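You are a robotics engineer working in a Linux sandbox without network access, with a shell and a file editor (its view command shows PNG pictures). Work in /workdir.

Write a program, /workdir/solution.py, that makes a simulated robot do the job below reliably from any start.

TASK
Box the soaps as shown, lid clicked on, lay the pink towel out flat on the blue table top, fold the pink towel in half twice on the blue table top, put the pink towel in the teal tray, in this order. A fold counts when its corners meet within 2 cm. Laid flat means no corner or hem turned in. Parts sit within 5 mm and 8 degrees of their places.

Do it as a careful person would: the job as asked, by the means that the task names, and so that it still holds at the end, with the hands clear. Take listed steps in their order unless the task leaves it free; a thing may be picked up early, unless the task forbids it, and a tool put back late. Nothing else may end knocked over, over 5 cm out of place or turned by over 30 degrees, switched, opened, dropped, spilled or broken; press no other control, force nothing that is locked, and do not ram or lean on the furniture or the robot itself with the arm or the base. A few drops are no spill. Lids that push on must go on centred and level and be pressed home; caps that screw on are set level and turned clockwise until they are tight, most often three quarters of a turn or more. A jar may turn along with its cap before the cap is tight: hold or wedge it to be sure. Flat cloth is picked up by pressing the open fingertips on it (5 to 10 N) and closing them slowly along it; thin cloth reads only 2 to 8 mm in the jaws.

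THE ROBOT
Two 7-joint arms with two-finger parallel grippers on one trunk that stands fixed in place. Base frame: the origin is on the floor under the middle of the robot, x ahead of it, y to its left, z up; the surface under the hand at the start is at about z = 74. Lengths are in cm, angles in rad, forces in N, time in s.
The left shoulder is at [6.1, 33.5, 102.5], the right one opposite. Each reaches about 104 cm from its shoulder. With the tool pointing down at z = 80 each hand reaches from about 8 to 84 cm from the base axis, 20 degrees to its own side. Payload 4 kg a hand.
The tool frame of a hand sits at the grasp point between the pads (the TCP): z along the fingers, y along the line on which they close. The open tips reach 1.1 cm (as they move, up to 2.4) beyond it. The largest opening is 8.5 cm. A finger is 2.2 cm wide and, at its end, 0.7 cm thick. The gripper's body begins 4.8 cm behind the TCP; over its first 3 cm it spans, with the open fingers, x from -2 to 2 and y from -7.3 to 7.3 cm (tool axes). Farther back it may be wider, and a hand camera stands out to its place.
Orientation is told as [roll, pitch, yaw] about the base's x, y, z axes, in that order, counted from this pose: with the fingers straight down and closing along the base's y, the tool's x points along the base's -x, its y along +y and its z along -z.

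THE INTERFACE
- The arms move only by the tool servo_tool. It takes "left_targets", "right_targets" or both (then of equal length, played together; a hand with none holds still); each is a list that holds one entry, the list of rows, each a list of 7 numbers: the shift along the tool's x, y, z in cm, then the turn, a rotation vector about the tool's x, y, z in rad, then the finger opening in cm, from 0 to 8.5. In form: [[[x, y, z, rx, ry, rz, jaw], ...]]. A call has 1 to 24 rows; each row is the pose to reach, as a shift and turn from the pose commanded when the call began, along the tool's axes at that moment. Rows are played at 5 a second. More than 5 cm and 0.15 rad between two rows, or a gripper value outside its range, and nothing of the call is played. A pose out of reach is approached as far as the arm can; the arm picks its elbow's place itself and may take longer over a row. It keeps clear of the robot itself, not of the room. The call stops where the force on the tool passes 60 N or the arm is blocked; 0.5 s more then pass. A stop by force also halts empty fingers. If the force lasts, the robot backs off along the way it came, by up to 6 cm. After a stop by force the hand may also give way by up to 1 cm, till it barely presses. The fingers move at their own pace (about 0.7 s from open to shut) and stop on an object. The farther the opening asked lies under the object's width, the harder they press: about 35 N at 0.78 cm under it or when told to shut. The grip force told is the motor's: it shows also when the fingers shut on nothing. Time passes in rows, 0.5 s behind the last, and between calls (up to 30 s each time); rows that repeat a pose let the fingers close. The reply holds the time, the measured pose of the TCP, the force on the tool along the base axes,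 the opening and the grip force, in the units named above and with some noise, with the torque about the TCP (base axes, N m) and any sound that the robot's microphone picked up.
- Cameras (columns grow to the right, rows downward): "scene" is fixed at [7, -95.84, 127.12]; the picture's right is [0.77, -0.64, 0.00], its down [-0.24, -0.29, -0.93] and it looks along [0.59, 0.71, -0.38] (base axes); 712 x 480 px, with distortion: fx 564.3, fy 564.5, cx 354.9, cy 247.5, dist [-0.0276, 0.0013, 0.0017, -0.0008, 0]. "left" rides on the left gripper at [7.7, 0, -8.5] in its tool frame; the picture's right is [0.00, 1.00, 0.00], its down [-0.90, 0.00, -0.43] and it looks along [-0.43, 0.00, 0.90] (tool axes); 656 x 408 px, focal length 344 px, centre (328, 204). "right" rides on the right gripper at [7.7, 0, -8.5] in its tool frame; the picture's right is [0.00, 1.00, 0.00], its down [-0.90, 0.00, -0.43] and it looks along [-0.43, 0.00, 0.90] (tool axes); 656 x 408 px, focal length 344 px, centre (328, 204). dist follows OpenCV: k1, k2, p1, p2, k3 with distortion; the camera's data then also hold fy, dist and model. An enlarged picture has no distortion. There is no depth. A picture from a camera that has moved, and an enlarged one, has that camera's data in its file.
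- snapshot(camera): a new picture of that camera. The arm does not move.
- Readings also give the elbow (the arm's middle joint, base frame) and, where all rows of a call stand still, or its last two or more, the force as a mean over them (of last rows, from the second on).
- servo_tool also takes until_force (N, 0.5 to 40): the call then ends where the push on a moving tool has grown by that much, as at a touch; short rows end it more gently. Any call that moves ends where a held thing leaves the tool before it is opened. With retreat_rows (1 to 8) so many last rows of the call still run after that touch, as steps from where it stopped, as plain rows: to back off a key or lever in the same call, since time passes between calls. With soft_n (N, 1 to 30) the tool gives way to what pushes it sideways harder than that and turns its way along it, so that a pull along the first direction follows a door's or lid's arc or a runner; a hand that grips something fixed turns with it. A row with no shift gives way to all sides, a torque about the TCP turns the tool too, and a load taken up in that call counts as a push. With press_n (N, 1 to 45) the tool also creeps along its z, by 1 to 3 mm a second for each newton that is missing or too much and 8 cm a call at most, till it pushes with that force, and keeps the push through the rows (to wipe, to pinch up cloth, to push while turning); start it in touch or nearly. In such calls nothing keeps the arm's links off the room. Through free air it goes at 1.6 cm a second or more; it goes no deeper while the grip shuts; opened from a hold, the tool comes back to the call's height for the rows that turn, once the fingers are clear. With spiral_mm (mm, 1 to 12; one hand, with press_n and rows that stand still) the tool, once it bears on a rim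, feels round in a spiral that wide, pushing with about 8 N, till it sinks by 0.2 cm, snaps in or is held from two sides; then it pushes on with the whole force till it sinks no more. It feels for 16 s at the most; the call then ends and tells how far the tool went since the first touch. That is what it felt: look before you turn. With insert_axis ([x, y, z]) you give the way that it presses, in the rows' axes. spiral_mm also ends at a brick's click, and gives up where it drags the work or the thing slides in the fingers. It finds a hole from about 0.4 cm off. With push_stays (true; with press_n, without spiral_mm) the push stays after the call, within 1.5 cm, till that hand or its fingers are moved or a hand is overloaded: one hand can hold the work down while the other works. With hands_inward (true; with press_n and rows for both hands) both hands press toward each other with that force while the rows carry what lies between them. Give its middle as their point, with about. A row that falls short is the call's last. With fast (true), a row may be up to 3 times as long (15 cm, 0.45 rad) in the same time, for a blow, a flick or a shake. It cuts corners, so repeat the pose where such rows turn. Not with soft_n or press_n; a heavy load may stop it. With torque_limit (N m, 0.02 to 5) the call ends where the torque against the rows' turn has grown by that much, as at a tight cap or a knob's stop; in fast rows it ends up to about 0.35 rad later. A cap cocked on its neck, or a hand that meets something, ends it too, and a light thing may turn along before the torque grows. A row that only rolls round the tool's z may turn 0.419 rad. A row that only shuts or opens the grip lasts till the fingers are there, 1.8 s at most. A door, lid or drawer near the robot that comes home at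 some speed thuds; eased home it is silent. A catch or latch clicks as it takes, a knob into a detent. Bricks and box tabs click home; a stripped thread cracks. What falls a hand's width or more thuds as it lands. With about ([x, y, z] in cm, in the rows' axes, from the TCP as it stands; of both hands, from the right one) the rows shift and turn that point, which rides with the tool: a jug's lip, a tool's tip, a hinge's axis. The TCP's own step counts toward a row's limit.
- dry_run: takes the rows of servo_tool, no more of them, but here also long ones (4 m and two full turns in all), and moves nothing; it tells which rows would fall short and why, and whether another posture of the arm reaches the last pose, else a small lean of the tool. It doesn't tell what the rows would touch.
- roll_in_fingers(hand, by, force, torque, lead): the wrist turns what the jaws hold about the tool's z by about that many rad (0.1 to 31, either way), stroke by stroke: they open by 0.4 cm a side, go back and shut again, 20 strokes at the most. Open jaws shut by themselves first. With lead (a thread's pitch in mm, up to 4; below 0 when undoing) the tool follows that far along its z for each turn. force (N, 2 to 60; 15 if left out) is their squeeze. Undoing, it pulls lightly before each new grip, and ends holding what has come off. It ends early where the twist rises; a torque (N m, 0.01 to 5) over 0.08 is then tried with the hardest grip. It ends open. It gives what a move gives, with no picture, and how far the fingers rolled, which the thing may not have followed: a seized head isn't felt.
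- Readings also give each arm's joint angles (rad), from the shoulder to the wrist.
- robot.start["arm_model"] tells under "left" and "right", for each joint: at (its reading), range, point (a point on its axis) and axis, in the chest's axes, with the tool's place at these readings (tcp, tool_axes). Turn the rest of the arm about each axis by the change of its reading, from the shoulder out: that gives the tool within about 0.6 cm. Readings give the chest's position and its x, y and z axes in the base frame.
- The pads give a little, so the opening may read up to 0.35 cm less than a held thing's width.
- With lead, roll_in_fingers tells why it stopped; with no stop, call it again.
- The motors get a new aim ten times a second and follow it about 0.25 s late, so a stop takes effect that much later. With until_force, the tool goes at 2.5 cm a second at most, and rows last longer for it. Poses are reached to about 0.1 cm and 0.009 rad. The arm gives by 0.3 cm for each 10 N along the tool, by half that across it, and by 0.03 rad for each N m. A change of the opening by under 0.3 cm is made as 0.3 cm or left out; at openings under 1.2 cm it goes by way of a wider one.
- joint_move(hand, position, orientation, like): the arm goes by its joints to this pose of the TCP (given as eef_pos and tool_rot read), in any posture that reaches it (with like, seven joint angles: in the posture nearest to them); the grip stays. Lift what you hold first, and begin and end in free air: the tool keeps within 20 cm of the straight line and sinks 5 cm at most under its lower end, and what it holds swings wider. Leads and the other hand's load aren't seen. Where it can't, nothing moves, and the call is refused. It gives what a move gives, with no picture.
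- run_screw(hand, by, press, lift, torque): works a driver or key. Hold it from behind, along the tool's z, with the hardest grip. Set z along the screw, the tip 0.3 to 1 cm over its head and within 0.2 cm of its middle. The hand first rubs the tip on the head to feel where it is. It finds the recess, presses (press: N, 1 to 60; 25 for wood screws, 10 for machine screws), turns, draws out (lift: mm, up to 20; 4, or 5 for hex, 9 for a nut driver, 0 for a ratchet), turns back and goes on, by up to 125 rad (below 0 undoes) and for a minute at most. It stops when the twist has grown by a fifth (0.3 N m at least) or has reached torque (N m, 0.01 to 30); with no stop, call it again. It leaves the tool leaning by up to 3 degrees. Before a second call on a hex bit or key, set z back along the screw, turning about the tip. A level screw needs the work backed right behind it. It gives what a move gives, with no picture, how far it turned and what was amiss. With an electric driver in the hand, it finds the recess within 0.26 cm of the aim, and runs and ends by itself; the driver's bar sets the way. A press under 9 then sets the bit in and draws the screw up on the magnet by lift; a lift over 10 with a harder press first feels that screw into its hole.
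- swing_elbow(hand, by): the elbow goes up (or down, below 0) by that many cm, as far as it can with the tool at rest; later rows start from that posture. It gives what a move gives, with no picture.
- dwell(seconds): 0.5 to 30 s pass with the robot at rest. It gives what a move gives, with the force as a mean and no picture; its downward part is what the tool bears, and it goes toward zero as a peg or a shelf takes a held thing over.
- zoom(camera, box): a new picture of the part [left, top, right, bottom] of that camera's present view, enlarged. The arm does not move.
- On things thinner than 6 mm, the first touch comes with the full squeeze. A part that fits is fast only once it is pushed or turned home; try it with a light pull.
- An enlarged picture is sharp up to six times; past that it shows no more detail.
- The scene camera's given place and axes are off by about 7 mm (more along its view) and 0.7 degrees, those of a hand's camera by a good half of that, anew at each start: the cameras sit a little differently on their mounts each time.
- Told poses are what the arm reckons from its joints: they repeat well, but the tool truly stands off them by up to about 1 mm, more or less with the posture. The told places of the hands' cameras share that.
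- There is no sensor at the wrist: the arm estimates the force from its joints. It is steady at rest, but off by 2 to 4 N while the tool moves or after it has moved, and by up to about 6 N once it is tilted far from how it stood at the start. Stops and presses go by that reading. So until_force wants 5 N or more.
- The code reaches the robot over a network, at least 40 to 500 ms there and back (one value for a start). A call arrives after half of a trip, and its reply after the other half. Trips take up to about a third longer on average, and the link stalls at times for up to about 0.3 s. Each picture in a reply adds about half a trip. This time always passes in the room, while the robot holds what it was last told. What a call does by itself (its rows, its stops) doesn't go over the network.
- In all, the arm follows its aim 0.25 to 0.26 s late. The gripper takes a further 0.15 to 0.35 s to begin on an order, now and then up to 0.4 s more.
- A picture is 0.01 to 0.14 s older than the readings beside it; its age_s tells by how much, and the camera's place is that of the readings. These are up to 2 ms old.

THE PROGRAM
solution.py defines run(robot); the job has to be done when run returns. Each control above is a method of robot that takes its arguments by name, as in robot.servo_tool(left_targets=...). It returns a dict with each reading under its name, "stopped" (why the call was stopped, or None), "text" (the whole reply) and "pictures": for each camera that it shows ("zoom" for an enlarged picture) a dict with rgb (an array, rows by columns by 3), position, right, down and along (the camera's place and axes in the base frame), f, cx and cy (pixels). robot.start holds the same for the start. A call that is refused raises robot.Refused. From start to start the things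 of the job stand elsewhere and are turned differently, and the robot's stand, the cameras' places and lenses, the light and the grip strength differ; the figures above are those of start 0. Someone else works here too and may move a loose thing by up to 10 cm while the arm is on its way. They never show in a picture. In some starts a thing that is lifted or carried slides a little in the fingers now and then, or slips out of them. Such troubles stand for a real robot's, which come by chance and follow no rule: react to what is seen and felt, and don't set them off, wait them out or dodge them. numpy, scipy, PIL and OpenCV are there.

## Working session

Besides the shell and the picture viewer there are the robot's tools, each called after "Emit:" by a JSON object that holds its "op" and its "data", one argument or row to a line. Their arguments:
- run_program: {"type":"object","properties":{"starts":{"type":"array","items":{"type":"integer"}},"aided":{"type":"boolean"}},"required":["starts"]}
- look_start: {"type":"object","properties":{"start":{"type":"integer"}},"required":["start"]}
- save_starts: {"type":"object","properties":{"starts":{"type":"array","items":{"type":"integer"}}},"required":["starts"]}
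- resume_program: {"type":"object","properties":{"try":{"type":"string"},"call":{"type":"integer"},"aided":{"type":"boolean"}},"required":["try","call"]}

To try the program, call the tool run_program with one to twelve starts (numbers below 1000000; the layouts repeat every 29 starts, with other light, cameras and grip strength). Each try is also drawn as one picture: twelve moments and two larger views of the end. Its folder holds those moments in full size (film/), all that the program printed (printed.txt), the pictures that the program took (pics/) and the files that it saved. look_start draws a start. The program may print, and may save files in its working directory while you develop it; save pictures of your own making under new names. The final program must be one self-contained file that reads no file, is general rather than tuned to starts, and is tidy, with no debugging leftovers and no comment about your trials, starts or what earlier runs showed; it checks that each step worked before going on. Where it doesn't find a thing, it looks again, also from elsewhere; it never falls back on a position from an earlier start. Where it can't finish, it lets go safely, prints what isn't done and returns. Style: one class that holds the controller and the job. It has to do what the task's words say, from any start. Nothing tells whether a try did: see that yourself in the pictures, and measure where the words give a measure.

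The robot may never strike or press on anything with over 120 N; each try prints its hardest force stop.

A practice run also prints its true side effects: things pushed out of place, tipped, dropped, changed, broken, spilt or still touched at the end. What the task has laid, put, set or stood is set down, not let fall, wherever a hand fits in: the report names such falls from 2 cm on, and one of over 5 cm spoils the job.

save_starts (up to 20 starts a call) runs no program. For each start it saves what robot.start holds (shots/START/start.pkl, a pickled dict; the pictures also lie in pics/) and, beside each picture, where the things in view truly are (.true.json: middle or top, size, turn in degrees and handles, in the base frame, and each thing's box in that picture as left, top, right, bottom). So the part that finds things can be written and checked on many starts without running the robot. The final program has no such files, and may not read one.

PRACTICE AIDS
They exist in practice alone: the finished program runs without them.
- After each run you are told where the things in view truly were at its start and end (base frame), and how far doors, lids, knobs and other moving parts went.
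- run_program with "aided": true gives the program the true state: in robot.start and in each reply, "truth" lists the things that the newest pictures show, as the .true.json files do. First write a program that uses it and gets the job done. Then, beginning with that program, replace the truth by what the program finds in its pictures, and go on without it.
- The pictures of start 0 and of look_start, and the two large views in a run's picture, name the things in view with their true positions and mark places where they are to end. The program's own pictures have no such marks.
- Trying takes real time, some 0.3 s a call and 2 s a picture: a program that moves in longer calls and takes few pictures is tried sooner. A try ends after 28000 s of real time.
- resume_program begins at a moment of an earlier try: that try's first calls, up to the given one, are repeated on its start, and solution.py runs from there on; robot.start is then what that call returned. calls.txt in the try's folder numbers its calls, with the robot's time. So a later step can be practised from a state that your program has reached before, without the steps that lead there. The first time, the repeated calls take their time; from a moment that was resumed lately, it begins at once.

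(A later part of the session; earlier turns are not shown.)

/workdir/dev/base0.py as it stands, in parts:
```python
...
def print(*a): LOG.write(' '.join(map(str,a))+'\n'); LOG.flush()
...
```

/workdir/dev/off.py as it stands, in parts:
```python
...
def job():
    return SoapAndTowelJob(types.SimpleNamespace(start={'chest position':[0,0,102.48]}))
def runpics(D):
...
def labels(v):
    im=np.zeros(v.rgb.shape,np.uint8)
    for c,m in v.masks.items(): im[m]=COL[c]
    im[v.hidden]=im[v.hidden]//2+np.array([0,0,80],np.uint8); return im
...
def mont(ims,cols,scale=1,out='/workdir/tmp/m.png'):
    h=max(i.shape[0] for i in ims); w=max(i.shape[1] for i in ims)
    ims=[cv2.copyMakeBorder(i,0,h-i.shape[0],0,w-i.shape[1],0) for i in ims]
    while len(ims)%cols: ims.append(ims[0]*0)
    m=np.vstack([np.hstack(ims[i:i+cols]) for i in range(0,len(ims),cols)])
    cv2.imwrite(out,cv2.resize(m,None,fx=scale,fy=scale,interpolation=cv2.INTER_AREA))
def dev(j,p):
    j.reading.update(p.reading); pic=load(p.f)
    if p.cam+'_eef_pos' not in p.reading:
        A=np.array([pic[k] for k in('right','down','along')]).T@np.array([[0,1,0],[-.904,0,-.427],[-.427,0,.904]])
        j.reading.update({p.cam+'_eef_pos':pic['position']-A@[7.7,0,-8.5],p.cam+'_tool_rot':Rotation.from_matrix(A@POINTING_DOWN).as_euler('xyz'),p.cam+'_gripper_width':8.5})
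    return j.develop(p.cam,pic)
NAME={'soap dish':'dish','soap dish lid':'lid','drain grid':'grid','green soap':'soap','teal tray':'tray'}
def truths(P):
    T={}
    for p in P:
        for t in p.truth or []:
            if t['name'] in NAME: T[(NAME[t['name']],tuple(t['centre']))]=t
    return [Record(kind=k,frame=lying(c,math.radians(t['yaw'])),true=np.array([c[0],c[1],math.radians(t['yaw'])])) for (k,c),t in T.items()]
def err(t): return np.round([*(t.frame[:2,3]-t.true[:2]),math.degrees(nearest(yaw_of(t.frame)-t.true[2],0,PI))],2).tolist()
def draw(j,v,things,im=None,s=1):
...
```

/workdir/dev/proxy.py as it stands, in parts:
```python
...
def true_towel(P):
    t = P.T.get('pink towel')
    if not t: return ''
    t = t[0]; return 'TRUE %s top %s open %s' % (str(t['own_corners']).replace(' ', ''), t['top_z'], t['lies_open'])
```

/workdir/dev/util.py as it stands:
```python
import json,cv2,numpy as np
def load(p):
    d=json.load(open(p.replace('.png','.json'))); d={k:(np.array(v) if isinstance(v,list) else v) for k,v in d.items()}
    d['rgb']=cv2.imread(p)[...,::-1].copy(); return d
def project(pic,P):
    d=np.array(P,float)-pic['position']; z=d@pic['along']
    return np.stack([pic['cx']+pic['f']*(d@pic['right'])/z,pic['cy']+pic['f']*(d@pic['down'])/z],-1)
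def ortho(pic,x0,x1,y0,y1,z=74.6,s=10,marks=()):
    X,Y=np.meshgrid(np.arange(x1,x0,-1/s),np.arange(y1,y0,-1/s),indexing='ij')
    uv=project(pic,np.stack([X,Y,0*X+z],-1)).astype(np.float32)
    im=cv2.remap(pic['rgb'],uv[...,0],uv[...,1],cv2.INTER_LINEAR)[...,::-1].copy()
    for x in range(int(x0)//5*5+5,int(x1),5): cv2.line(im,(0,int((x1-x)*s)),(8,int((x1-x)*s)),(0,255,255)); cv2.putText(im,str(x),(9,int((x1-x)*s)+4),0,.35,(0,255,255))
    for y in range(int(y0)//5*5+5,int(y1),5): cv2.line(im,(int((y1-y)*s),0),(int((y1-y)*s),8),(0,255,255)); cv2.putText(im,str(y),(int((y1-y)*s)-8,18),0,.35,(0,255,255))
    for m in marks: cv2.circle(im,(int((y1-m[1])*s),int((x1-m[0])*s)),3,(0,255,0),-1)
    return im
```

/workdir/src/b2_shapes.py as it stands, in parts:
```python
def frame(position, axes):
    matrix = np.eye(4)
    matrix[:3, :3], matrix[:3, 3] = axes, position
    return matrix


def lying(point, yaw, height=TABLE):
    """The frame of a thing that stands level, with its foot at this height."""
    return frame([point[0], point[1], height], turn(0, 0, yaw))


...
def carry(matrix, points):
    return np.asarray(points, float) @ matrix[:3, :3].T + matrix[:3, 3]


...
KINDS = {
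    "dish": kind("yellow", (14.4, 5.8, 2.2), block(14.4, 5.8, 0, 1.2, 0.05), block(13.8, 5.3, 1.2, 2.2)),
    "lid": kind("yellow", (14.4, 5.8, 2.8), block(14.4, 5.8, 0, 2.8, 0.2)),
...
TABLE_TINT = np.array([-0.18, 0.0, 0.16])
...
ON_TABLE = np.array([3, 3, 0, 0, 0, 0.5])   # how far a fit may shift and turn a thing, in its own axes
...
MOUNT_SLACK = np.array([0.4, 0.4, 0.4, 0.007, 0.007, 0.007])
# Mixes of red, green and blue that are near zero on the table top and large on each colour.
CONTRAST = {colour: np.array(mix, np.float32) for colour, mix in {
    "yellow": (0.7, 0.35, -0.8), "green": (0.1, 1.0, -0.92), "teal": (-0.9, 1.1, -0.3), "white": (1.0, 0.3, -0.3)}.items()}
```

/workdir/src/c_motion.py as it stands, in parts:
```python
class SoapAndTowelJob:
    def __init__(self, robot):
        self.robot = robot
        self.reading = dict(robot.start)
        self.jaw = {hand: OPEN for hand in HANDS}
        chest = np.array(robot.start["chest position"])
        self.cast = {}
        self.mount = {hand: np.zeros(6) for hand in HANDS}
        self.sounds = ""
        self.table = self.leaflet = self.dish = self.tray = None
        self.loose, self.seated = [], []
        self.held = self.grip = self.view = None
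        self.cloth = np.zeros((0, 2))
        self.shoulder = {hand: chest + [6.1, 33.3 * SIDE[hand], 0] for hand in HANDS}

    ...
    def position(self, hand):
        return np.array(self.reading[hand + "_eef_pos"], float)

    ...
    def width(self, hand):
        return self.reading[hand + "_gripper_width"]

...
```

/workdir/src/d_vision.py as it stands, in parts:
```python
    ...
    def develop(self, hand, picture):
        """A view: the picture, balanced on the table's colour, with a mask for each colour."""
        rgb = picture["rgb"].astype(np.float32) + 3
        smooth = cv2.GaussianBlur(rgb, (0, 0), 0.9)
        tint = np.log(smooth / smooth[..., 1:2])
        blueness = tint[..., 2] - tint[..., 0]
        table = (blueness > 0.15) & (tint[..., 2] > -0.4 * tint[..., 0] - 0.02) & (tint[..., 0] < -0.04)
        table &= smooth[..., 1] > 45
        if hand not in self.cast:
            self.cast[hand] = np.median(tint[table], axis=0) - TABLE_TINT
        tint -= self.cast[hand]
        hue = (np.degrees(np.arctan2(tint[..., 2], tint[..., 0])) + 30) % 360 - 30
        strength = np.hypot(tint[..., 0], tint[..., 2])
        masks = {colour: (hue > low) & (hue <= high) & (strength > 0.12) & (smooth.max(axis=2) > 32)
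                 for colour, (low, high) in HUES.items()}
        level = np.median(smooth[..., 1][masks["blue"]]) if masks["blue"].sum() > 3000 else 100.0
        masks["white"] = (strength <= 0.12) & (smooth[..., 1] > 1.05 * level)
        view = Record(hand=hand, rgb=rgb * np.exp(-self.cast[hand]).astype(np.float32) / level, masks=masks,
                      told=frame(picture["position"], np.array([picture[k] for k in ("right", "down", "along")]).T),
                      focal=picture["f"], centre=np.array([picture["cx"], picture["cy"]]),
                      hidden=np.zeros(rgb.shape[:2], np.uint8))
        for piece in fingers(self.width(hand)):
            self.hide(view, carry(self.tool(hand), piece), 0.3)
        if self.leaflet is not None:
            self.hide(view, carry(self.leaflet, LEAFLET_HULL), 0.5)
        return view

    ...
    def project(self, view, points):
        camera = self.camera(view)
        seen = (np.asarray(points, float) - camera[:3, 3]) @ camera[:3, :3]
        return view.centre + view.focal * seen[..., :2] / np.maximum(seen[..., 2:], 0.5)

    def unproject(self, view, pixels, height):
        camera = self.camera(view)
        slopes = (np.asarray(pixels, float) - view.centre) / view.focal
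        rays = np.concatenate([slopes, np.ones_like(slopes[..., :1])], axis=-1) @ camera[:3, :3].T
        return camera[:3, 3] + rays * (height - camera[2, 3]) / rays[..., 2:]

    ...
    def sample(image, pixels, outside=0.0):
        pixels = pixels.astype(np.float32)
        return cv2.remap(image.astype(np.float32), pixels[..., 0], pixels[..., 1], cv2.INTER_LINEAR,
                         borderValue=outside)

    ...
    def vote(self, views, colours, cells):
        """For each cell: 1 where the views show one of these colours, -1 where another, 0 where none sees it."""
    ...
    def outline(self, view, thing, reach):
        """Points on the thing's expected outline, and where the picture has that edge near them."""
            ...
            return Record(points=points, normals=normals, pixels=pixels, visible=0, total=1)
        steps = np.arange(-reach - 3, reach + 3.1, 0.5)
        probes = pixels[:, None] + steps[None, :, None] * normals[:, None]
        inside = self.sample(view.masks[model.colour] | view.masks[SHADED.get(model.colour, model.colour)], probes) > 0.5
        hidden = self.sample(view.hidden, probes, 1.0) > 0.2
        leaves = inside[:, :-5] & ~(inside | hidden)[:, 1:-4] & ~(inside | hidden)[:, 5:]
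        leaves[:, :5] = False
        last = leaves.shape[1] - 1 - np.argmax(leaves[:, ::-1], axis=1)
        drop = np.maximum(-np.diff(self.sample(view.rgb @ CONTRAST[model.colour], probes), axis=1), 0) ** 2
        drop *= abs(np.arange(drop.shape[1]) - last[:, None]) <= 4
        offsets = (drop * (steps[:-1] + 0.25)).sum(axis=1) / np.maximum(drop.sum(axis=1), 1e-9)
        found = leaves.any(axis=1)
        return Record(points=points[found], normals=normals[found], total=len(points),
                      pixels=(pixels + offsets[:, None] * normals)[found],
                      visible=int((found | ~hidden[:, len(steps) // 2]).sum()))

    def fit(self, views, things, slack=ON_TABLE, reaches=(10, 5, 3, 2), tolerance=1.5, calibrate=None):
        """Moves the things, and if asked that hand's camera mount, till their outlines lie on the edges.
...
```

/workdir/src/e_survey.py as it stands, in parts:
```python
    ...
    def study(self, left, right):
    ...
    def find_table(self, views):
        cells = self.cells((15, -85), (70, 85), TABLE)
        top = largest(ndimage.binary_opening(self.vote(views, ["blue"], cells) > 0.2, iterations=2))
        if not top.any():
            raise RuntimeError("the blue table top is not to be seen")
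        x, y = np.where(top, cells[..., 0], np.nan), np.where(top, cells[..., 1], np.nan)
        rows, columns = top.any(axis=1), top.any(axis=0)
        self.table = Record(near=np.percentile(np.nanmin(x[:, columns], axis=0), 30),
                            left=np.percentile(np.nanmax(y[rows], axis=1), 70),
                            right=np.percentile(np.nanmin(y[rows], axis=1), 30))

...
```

```bash
cd /workdir; python3 - <<'EOF'
import re
p='src/d_vision.py'; s=open(p).read()
s=s.replace('''        if hand not in self.cast:
            self.cast[hand] = np.median(tint[table], axis=0) - TABLE_TINT
''','''        axes = np.array([picture[way] for way in ("right", "down", "along")]).T
        if hand not in self.cast:
            self.cast[hand] = np.median(tint[table], axis=0) - TABLE_TINT
            self.stalk[hand] = (picture["position"] - self.position(hand)) @ axes
''')
s=s.replace('''told=frame(picture["position"], np.array([picture[k] for k in ("right", "down", "along")]).T),''','''told=frame(self.position(hand) + axes @ self.stalk[hand], axes),''')
s=s.replace('''        drop = np.maximum(-np.diff(self.sample(view.rgb @ CONTRAST[model.colour], probes), axis=1), 0) ** 2
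        drop *= abs(np.arange(drop.shape[1]) - last[:, None]) <= 4
''','''        colours, each = self.sample(view.rgb, probes), np.arange(len(probes))
        inner, outer = (colours[each[:, None], np.clip(last[:, None] + span, 0, len(steps) - 1)].mean(axis=1)
                        for span in (np.arange(-6, -2), np.arange(3, 7)))
        # Shadows change the background's brightness, so that part of the contrast counts less.
        shade = ((inner - outer) * outer).sum(axis=1) / np.maximum((outer ** 2).sum(axis=1), 1e-6)
        contrast = inner - outer * (1 + 0.8 * shade[:, None])
        drop = np.maximum(-np.diff((colours * contrast[:, None]).sum(axis=2), axis=1), 0) ** 2
        drop *= abs(np.arange(drop.shape[1]) - last[:, None]) <= 4
''')
s=s.replace("np.maximum(drop.sum(axis=1), 1e-9)","np.maximum(drop.sum(axis=1), 1e-14)")
open(p,'w').write(s)
p='src/c_motion.py'; s=open(p).read()
s=s.replace("self.cast = {}","self.cast, self.stalk = {}, {}")
open(p,'w').write(s)
p='src/b2_shapes.py'; s=open(p).read()
i=s.index("# Mixes of red"); s=s[:i]
open(p,'w').write(s)
p='src/e_survey.py'; s=open(p).read()
s=s.replace('''self.vote(views, ["blue"], cells) > 0.2''','''self.vote(views, ["blue", "teal", "pink", "yellow", "green"], cells) > 0.2''')
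open(p,'w').write(s)
EOF
cat > tmp/t2.py <<'EOF'
exec(open('/workdir/dev/off.py').read())
for D in sorted(glob.glob('runs/018_start*'))+['runs/019_start0','runs/019_start4']:
    P=runpics(D); j=job(); S=P[3:] if P[0].cam=='left' and P[0].n==0 or P[0].n==0 else P
    S=[p for p in P if p.n>0][:8]
    V=[dev(j,p) for p in S]
    t0=time.time()
    try: j.study([v for v in V if v.hand=='left'],[v for v in V if v.hand=='right'])
    except Exception as e: print(D,e); continue
    T=truths(P[:11]); print(D,'%.1fs'%(time.time()-t0),np.round(list(vars(j.table).values()),1),np.round(j.mount['left'][:3],2),np.round(j.mount['left'][3:]*57,2))
    o=[]
    for t in j.loose+[j.dish,j.tray]:
        c=[u for u in T if u.kind==t.kind]
        if c: t.true=min(c,key=lambda u:np.linalg.norm(u.true[:2]-t.frame[:2,3])).true; o.append('%s%s'%(t.kind,err(t)))
    print('   ',*o)
EOF
python3 tmp/t2.py
```

```text
runs/018_start0 9.1s [ 39.2  61.8 -64.2] [ 0.29  0.03 -0.04] [-0.09 -0.28 -0.39]
    grid[-0.07, -0.16, 0.34] soap[-0.11, -0.18, -0.33] soap[-0.08, -0.1, -0.24] lid[-0.09, -0.17, -0.25] dish[-0.07, -0.09, -0.15] tray[0.22, -0.15, 0.35]
runs/018_start1 8.4s [ 34.2  56.8 -63.2] [0.38 0.52 0.4 ] [0.26 0.03 0.18]
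    grid[-0.03, -0.24, 0.1] soap[-0.1, -0.25, -0.4] soap[-0.06, -0.19, 0.22] lid[0.06, -0.13, 0.38] dish[-0.08, -0.2, -0.59] tray[0.37, -0.08, 0.2]
runs/018_start2 7.0s [ 29.2  62.  -65.2] [0.57 0.23 0.55] [-0.12  0.09 -0.4 ]
    grid[-0.02, 0.12, 0.18] soap[-0.05, 0.11, -0.01] soap[-0.01, 0.09, 0.05] lid[0.02, 0.1, -0.12] dish[-0.09, 0.07, 0.37] tray[-0.3, -0.27, -0.36]
runs/018_start3 6.5s [ 34.   52.  -66.8] [-0.08  0.07  0.36] [-0.12  0.07  0.4 ]
    grid[0.08, -0.02, -0.35] soap[0.12, 0.05, -0.07] soap[0.02, 0.06, -0.03] lid[0.14, 0.01, -0.18] dish[0.08, 0.03, 0.15] tray[-0.28, -0.15, 0.13]
runs/019_start0 8.8s [ 39.2  61.8 -66.2] [ 0.19 -0.06 -0.04] [-0.06 -0.33 -0.38]
    grid[-0.02, -0.03, 0.3] soap[-0.02, 0.01, -0.29] soap[-0.05, -0.02, -0.29] lid[-0.04, -0.05, -0.41] dish[-0.02, 0.03, -0.21] tray[0.03, -0.05, 0.12]
runs/019_start4 7.7s [ 34.2  56.8 -67.5] [-0.09 -0.14 -0.2 ] [ 0.38 -0.02  0.09]
    grid[-0.03, -0.05, 0.5] soap[0.0, 0.02, -0.35] soap[-0.06, -0.05, 0.48] lid[0.01, 0.04, 0.1] dish[-0.03, -0.04, 0.2] tray[0.14, -0.18, 0.02]
```

```bash
cd /workdir; cat > tmp/t3.py <<'EOF'
exec(open('/workdir/dev/off.py').read())
D='runs/019_start0'
P=runpics(D); j=job(); S=[p for p in P if p.n>0]
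V=[dev(j,p) for p in S[:8]]
j.study([v for v in V if v.hand=='left'],[v for v in V if v.hand=='right'])
ims=[]
for p in S[8:]:
    v=dev(j,p); T=truths([p]); o=[]
    if j.width('left')<7:
        # held thing: from truth
        pass
    for t in p.truth or []:
        if t['name'] in NAME and NAME[t['name']]!='tray':
            k=NAME[t['name']]; th=Record(kind=k,frame=lying(t['centre'],math.radians(t['yaw']),t['foot_top_z'][0]),true=np.array([*t['centre'][:2],math.radians(t['yaw'])]))
            held=t['foot_top_z'][0]>76
            if not held and (k!='dish' and t['foot_top_z'][0]>74.1): continue
            sl=ON_TABLE if not held else np.array([0.1, 0.7, 0.7, 0.15, 0.01, 0.01] if k == "grid" else [0.7, 0.05, 0.7, 0.01, 0.15, 0.01])
            j.fit([v],[th],sl,(8,4,2))
            if th.visible>0.3 and np.linalg.norm(th.frame[:2,3]-j.position('left')[:2])<12: o.append('%s%s%s dz%.2f m%.2f'%('HELD ' if held else '',k,err(th),th.frame[2,3]-t['foot_top_z'][0],th.match))
    print(p.n,'w%.1f'%j.width('left'),*o)
EOF
python3 tmp/t3.py
```

```text
17 w8.5 dish[0.05, 0.06, -0.29] dz0.00 m0.98
20 w8.5 grid[-0.08, 0.04, 0.56] dz0.00 m0.86
26 w0.3 dish[-0.02, -0.19, -0.33] dz0.00 m0.48 HELD grid[-0.08, 0.01, 0.35] dz-0.02 m0.83
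31 w0.3 dish[0.13, -0.16, -0.38] dz0.00 m0.42 HELD grid[-0.16, 0.01, 0.09] dz0.06 m0.81
36 w0.3 dish[0.02, -0.27, -0.47] dz0.00 m0.48 HELD grid[-0.21, -0.03, -0.41] dz0.12 m0.79
42 w8.5 dish[-0.0, 0.09, -0.61] dz0.00 m0.49
44 w8.5 dish[-0.03, 0.09, -0.47] dz0.00 m0.98
46 w8.5 soap[0.01, 0.11, -0.14] dz0.00 m1.00
52 w4.1 dish[0.0, 0.19, -0.61] dz0.00 m0.84 HELD soap[0.08, 0.15, -0.66] dz-0.13 m0.96
58 w8.5 dish[-0.05, -0.01, -0.47] dz0.00 m0.95
60 w8.5 soap[0.0, -0.02, -0.06] dz0.00 m1.00
66 w4.1 dish[-0.02, 0.01, -0.51] dz0.00 m0.85 HELD soap[0.06, 0.22, -0.09] dz-0.02 m0.94
72 w8.5 dish[-0.04, 0.08, -0.51] dz0.00 m0.96
75 w8.5 dish[-0.11, 0.03, -0.4] dz0.00 m1.00
83 w8.5 lid[0.03, 0.06, -0.57] dz0.00 m0.98
89 w5.8 dish[0.03, 0.02, 0.37] dz0.00 m0.93 HELD lid[-0.0, -0.04, 0.16] dz0.09 m0.98
98 w8.5
100 w8.5
```

```bash
cd /workdir; cat > tmp/t4.py <<'EOF'
exec(open('/workdir/dev/off.py').read())
D='runs/019_start0'
P=runpics(D); j=job(); S=[p for p in P if p.n>0]
V=[dev(j,p) for p in S[:8]]
j.study([v for v in V if v.hand=='left'],[v for v in V if v.hand=='right'])
ims=[]
for p in S[8:]:
    if p.n not in (42,26): continue
    v=dev(j,p)
    t=[t for t in p.truth if t['name']=='soap dish'][0]
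    th=Record(kind='dish',frame=lying(t['centre'],math.radians(t['yaw'])))
    j.fit([v],[th],ON_TABLE,(8,4,2))
    e=j.outline(v,th,4)
    im=draw(j,v,[th],s=3)
    for q in e.pixels: cv2.circle(im,tuple(((q+.5)*3-.5).astype(int)),2,(255,0,255),-1)
    c=j.project(v,th.frame[:3,3]); x=int(c[0]*3)
    ims.append(im[:,x-300:x+300]); ims.append(cv2.resize(labels(v),None,fx=3,fy=3,interpolation=0)[:,x-300:x+300])
mont(ims[:1]+ims[2:],3,0.85)
EOF
python3 tmp/t4.py
```

```text
(no output)
```

View /workdir/tmp/m.png

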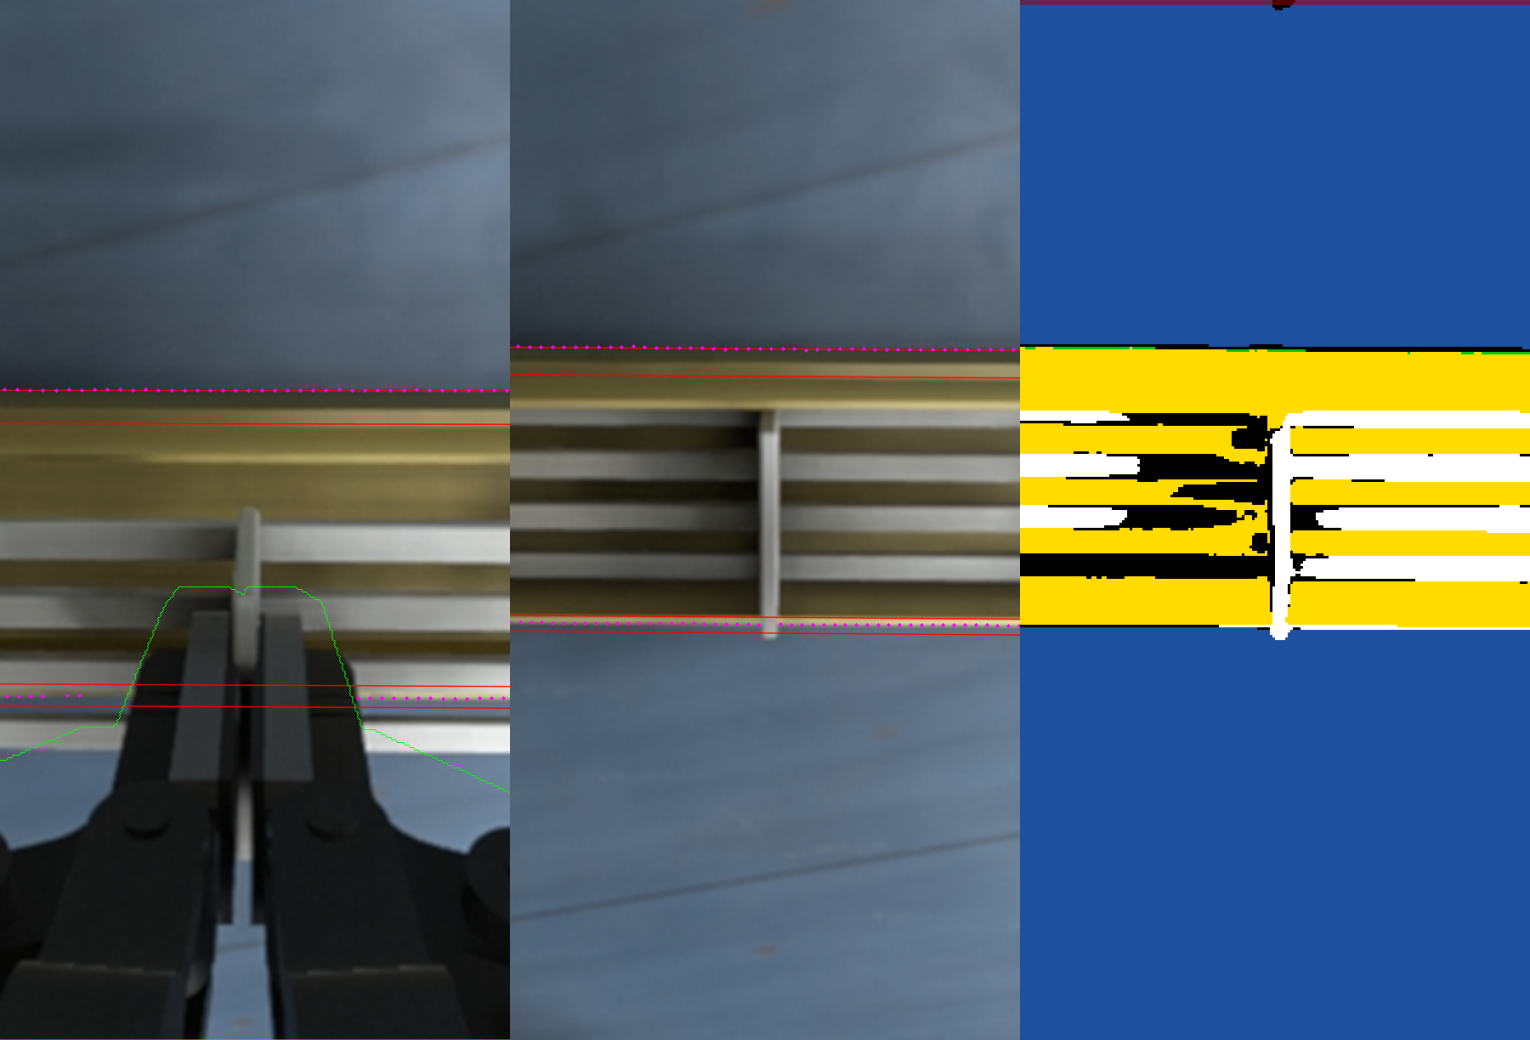

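```bash
cd /workdir; cat > tmp/t5.py <<'EOF'
exec(open('/workdir/dev/off.py').read())
D='runs/019_start0'
P=runpics(D); j=job(); S=[p for p in P if p.n>0]
V=[dev(j,p) for p in S[:8]]
j.study([v for v in V if v.hand=='left'],[v for v in V if v.hand=='right'])
items=[]
for p in S:
    if p.cam!='left' or p.n not in (42,44,17,58,72,75): continue
    v=dev(j,p)
    t=[t for t in p.truth if t['name']=='soap dish'][0]
    if p.n==42: print(t)
    th=Record(kind='dish',frame=lying(t['centre'],math.radians(t['yaw'])))
    j.fit([v],[th],ON_TABLE,(8,4,2))
    e=j.outline(v,th,4)
    r=((j.project(v,carry(th.frame,e.points))-e.pixels)*e.normals).sum(1)
    pt=e.points; end=abs(pt[:,0])>6.85; out=[]
    for zl,zn in((0,'foot'),(1.2,'shoulder'),(2.2,'rim')):
        for m,nm in((end&(pt[:,0]>0),'+end'),(end&(pt[:,0]<0),'-end'),(~end&(pt[:,1]>0),'+side'),(~end&(pt[:,1]<0),'-side')):
            k=m&(abs(pt[:,2]-zl)<.1)
            if k.sum()>4: out.append('%s%s %.1f'%(zn,nm,np.median(r[k])))
    print(p.n,'dist %.0f'%np.linalg.norm(v.told[:3,3]-th.frame[:3,3]),' | '.join(out))
EOF
python3 tmp/t5.py
```

```text
17 dist 19 foot-end 0.4 | shoulder+side -0.3 | shoulder-side -0.1 | rim+end 1.4 | rim+side -1.8 | rim-side -1.2
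{'name': 'soap dish', 'centre': [68.1, 25.8, 75.1], 'size': [14.4, 5.8, 2.2], 'yaw': -103.0, 'tilt': 0, 'foot_top_z': [74.0, 76.2]}
42 dist 19 foot+side -0.0 | rim+end -0.0 | rim-side 3.2
44 dist 19 foot-end 0.1 | shoulder+side -0.2 | shoulder-side -0.0 | rim+end 1.9 | rim+side -1.6 | rim-side -1.2
58 dist 19 foot-end 0.1 | shoulder+side -0.3 | shoulder-side -0.0 | rim+end 1.7 | rim+side -1.8 | rim-side -1.1
72 dist 19 foot-end 0.1 | shoulder+side -0.2 | shoulder-side 0.1 | rim+end 1.2 | rim-side -0.8
75 dist 44 shoulder+end -0.1 | shoulder-end -0.4 | shoulder+side -0.1 | shoulder-side -0.4 | rim+end -0.8 | rim-end -1.9 | rim+side -1.4
```

```bash
cd /workdir; sed -i 's/block(13.8, 5.3, 1.2, 2.2)/block(13.62, 5.02, 1.2, 2.2)/' src/b2_shapes.py; python3 tmp/t5.py; python3 tmp/t3.py
```

```text
17 dist 19 foot-end 0.5 | shoulder+side -0.2 | shoulder-side -0.1 | rim+side 0.4 | rim-side 0.3
{'name': 'soap dish', 'centre': [68.1, 25.8, 75.1], 'size': [14.4, 5.8, 2.2], 'yaw': -103.0, 'tilt': 0, 'foot_top_z': [74.0, 76.2]}
42 dist 19 foot+side 0.3 | shoulder+end -0.2 | rim+side 1.3 | rim-side 1.0
44 dist 19 foot-end 0.2 | shoulder+side -0.0 | shoulder-side -0.0 | rim+side 0.9 | rim-side 0.9
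58 dist 19 foot-end 0.3 | shoulder+side -0.1 | shoulder-side -0.1 | rim+side 0.7 | rim-side 0.5
72 dist 19 foot-end 0.0 | shoulder+side 0.1 | shoulder-side 0.1 | rim+side 0.3 | rim-side 0.4
75 dist 44 shoulder+end -0.0 | shoulder-end -0.4 | shoulder+side -0.3 | shoulder-side -0.2 | rim+side -1.5 | rim-side -1.5
17 w8.5 dish[0.07, 0.08, -0.33] dz0.00 m1.00
20 w8.5 grid[-0.09, 0.03, 0.56] dz0.00 m0.85
26 w0.3 dish[0.02, -0.13, -0.28] dz0.00 m0.67 HELD grid[-0.06, -0.0, 0.37] dz-0.05 m0.82
31 w0.3 dish[0.14, -0.25, -0.37] dz0.00 m0.50 HELD grid[-0.15, -0.0, 0.07] dz0.03 m0.81
36 w0.3 dish[0.08, -0.1, -0.47] dz0.00 m0.54 HELD grid[-0.2, -0.04, -0.4] dz0.09 m0.78
42 w8.5 dish[0.0, -0.03, -0.58] dz0.00 m0.98
44 w8.5 dish[-0.01, 0.11, -0.51] dz0.00 m1.00
46 w8.5 soap[0.03, 0.12, -0.17] dz0.00 m1.00
52 w4.1 dish[0.02, 0.21, -0.54] dz0.00 m0.91 HELD soap[0.09, 0.16, -0.67] dz-0.15 m0.97
58 w8.5 dish[-0.03, 0.0, -0.47] dz0.00 m1.00
60 w8.5 soap[0.02, 0.0, -0.03] dz0.00 m1.00
66 w4.1 dish[-0.02, 0.0, -0.56] dz0.00 m0.76 HELD soap[0.07, 0.23, -0.06] dz-0.05 m0.94
72 w8.5 dish[-0.02, 0.09, -0.51] dz0.00 m1.00
75 w8.5 dish[-0.13, 0.02, -0.34] dz0.00 m1.00
83 w8.5 lid[0.04, 0.08, -0.62] dz0.00 m0.99
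89 w5.8 dish[-0.05, 0.06, -0.33] dz0.00 m0.64 HELD lid[0.01, -0.02, 0.16] dz0.06 m0.98
98 w8.5
100 w8.5
```

```bash
cd /workdir; sed -i 's/block(13.62, 5.02, 1.2, 2.2)/block(13.7, 5.12, 1.2, 2.2)/' src/b2_shapes.py; cat dev/fn0.py; cat > tmp/t6.py <<'EOF'
exec(open('/workdir/dev/off.py').read())
ims=[]
for D in sorted(glob.glob('runs/018_start*'))+['runs/019_start0']:
    P=runpics(D); j=job()
    for p in P[-2:]:
        v=dev(j,p); t=[t for t in p.truth if t['name']=='pink towel'][0]
        C=np.array(t['own_corners']); c=C.mean(0)
        cells=j.cells(c[:2]-20,c[:2]+20,75.0)
        im=np.clip(j.sample(v.rgb,j.project(v,cells))[...,::-1]*110,0,255).astype(np.uint8)
        x,y=np.meshgrid(np.arange(20,-20,-0.1),np.arange(20,-20,-0.1),indexing='ij')
        G=np.stack([x+c[0],y+c[1],x*0+75],-1)
        im=np.clip(j.sample(v.rgb,j.project(v,G))[...,::-1]*110,0,255).astype(np.uint8).copy()
        for k,q in enumerate(C):
            w=j.unproject(v,j.project(v,q),75); pt=(int((20-(w[1]-c[1]))*10),int((20-(w[0]-c[0]))*10))
            cv2.circle(im,pt,3,(0,255,0),-1); cv2.putText(im,'%d %.1f'%(k,q[2]),pt,0,0.45,(0,255,255))
        ims.append(im)
mont(ims[:8],4,1)
EOF
python3 tmp/t6.py
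```

```text
def unit(v): v=np.array(v,float); return v/np.linalg.norm(v)
def pink(pic):
    a=pic['rgb'].astype(float); return (a[...,0]>1.15*a[...,1]+5)&(a[...,2]>0.95*a[...,1])
def project(pic,P):
    d=np.array(P,float)-pic['position']; z=d@pic['along']
    return np.stack([pic['cx']+pic['f']*(d@pic['right'])/z,pic['cy']+pic['f']*(d@pic['down'])/z],-1)
def inward(pic,c):
    m=pink(pic); a=np.linspace(0,2*PI,72,endpoint=False); v=np.zeros(2)
    for r in (2,2.5,3):
        D=np.stack([np.cos(a),np.sin(a),0*a],1); uv=np.clip(project(pic,c+D*r).round().astype(int),0,[655,407])
        v+=D[m[uv[:,1],uv[:,0]],:2].sum(0)
    return unit(v)
def pinch(b,goals,w=4.,f=7,lift=3,lean=(0,0)):
    b.path({h:[dict(p=[*p,86],yaw=yaw,lean=lean,jaw=w),dict(p=[*p,78.])] for h,(p,yaw) in goals.items()})
    for h,(p,yaw) in goals.items():
        b.go(h,[*p,75],until_force=5)
        for k in range(3):
            if not b.go(h,jaw=0,minrows=6,hold=2,press_n=f)['stopped']: break
    b.path({h:[dict(p=b.pos(h)+[0,0,lift])] for h in goals})
    print('widths',[b.last[h+'_gripper_width'] for h in goals])
def two(b,L,R,**kw):
    b.path({'left':L,'right':R},**kw)
def overhead(b,c,tag=''):
    b.path({'left':[dict(p=b.pos('left')+[0,0,8]),dict(p=[50,35,100],yaw=PI,lean=(0,0),jaw=8.5)],'right':[dict(p=b.pos('right')+[0,0,8]),dict(p=[c[0]-11,c[1],106],yaw=PI,lean=(0.4,0),jaw=8.5)]})
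    pic=b.snap('right'); return pic,b.towel(tag)

def ang(d): return math.atan2(d[1],d[0])
def spread(b,way):
    C=b.towel(); m=C.mean(0); x0=b.T['blue table top']['top'][0]-34
    pic,C=overhead(b,m-[1,0,0])
    G={}
    b.go('right',[50,-28,95],PI/2,(0,0))
    for h,c in(('left',C[3]),('right',C[2])):
        d=inward(pic,c)
        G[h]=(c[:2]+d*1.5,ang(d))
    pinch(b,G,w=3.5)
    y=-4
    two(b,[dict(p=b.pos('left')+[0,0,10]),dict(p=[x0+16,y+15,111],yaw=-PI/2,lean=(.2,0))],[dict(p=b.pos('right')+[0,0,10]),dict(p=[x0+16,y-15,111],yaw=PI/2,lean=(.2,0))])
    for k in range(6):
        two(b,[dict(p=b.pos('left')+[0,.7,0])],[dict(p=b.pos('right')-[0,.7,0])],hold=2)
        F=(b.last['left_force'][1]-b.last['right_force'][1])/2
        if F<-2.5: break
    b.snap('scene'); b.towel('hang %.1f %.1f'%(b.pos('left')[1]-b.pos('right')[1],F))
    w=(b.pos('left')[1]-b.pos('right')[1])/2-0.2
    if way=='A':
        W=[(x0+37,110),(x0+37,109),(x0+28,103),(x0+16,90),(x0+8,80),(x0+3.5,76.9)]
        Y=[0,0,0,0.3,0.7,0.78]; N=[.45,.45,.3,.3,.2,0]
    else:
        W=[(x0-3,110),(x0-3,92),(x0+4,86),(x0+14,80),(x0+24,78),(x0+30,76.9)]
        Y=[0,0,0,0,-0.3,-0.5]; N=[0,0,0,0,0,0]
    two(b,[dict(p=[x,y+w,z],yaw=-PI/2+a,lean=(n,0)) for (x,z),a,n in zip(W,Y,N)],[dict(p=[x,y-w,z],yaw=PI/2-a,lean=(n,0)) for (x,z),a,n in zip(W,Y,N)],step=2.5)
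    two(b,[dict(jaw=4)],[dict(jaw=4)],minrows=4)
    return overhead(b,[x0+17,y],'flat')
def arc(a,c,hgt,n=6,z1=77.3):
    out=[]
    for k in range(1,n+1):
        t=PI*k/n; p=a+(c-a)*(1-math.cos(t))/2
        out.append([p[0],p[1],z1+hgt*math.sin(t)])
    return out
def nip(b,G,w=5.5,f=8,n=14,lean=None):
    # G: hand -> (anchor point of inner finger, inward unit, yaw)
    b.path({h:[dict(p=[*(A-u*w/2),84],yaw=yaw,lean=(0,0),jaw=w),dict(p=[*(A-u*w/2),78.])] for h,(A,u,yaw) in G.items()})
    b.path({h:[{}] for h in G},minrows=6,press_n=f)
    for h in G: b.show(h,'pressed')
    for j in range(3):
        r=b.path({h:[dict(p=[*(A-u*0.25),b.pos(h)[2]+0.1],jaw=0)] for h,(A,u,yaw) in G.items()},minrows=n if j==0 else 5,hold=2,press_n=f)
        if not r['stopped']: break
    for h in G: b.show(h,'shut')
def sortc(C):
    o=np.argsort(C[:,0]); return sorted(o[:2],key=lambda i:-C[i,1]),sorted(o[2:],key=lambda i:-C[i,1])
def fold1(b,C,d=4.5,side=1.6,hgt=9,z1=77.6):
    nearc,farc=sortc(C); G={};E={}
    for k,(h,s) in enumerate((('left',1),('right',-1))):
        u=unit((C[nearc[k]]-C[farc[k]])[:2]); v=np.array([-u[1],u[0]])*s
        G[h]=(C[farc[k]][:2]+u*d+v*side,u,ang(v)); E[h]=C[nearc[k]][:2]-u*d+v*side
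    nip(b,G); b.snap('left'); b.snap('right'); b.towel('held')
    b.path({h:[dict(p=p) for p in arc(b.pos(h)[:2],E[h],hgt,z1=z1)] for h in G},step=2); b.snap('left'); b.snap('right'); b.towel('over')
    b.path({h:[dict(jaw=5.)] for h in G},minrows=3)
    return overhead(b,C.mean(0)-[3,0,0],'fold1')
def nip2(b,G,w,ln,f=8,zt=78.):
    b.path({h:[dict(p=[*(A-u*w/2),86],yaw=yaw,lean=u*ln,jaw=w),dict(p=[*(A-u*w/2),zt])] for h,(A,u,yaw) in G.items()})
    b.path({h:[{}] for h in G},minrows=8,press_n=f)
    for h in G: b.show(h,'pressed')
    for j in range(3):
        r=b.path({h:[dict(p=[*(A-u*(0.3+2.2*ln)),b.pos(h)[2]+0.1],jaw=0)] for h,(A,u,yaw) in G.items()},minrows=14 if j==0 else 5,hold=2,press_n=f)
        if not r['stopped']: break
    for h in G: b.show(h,'shut')
```

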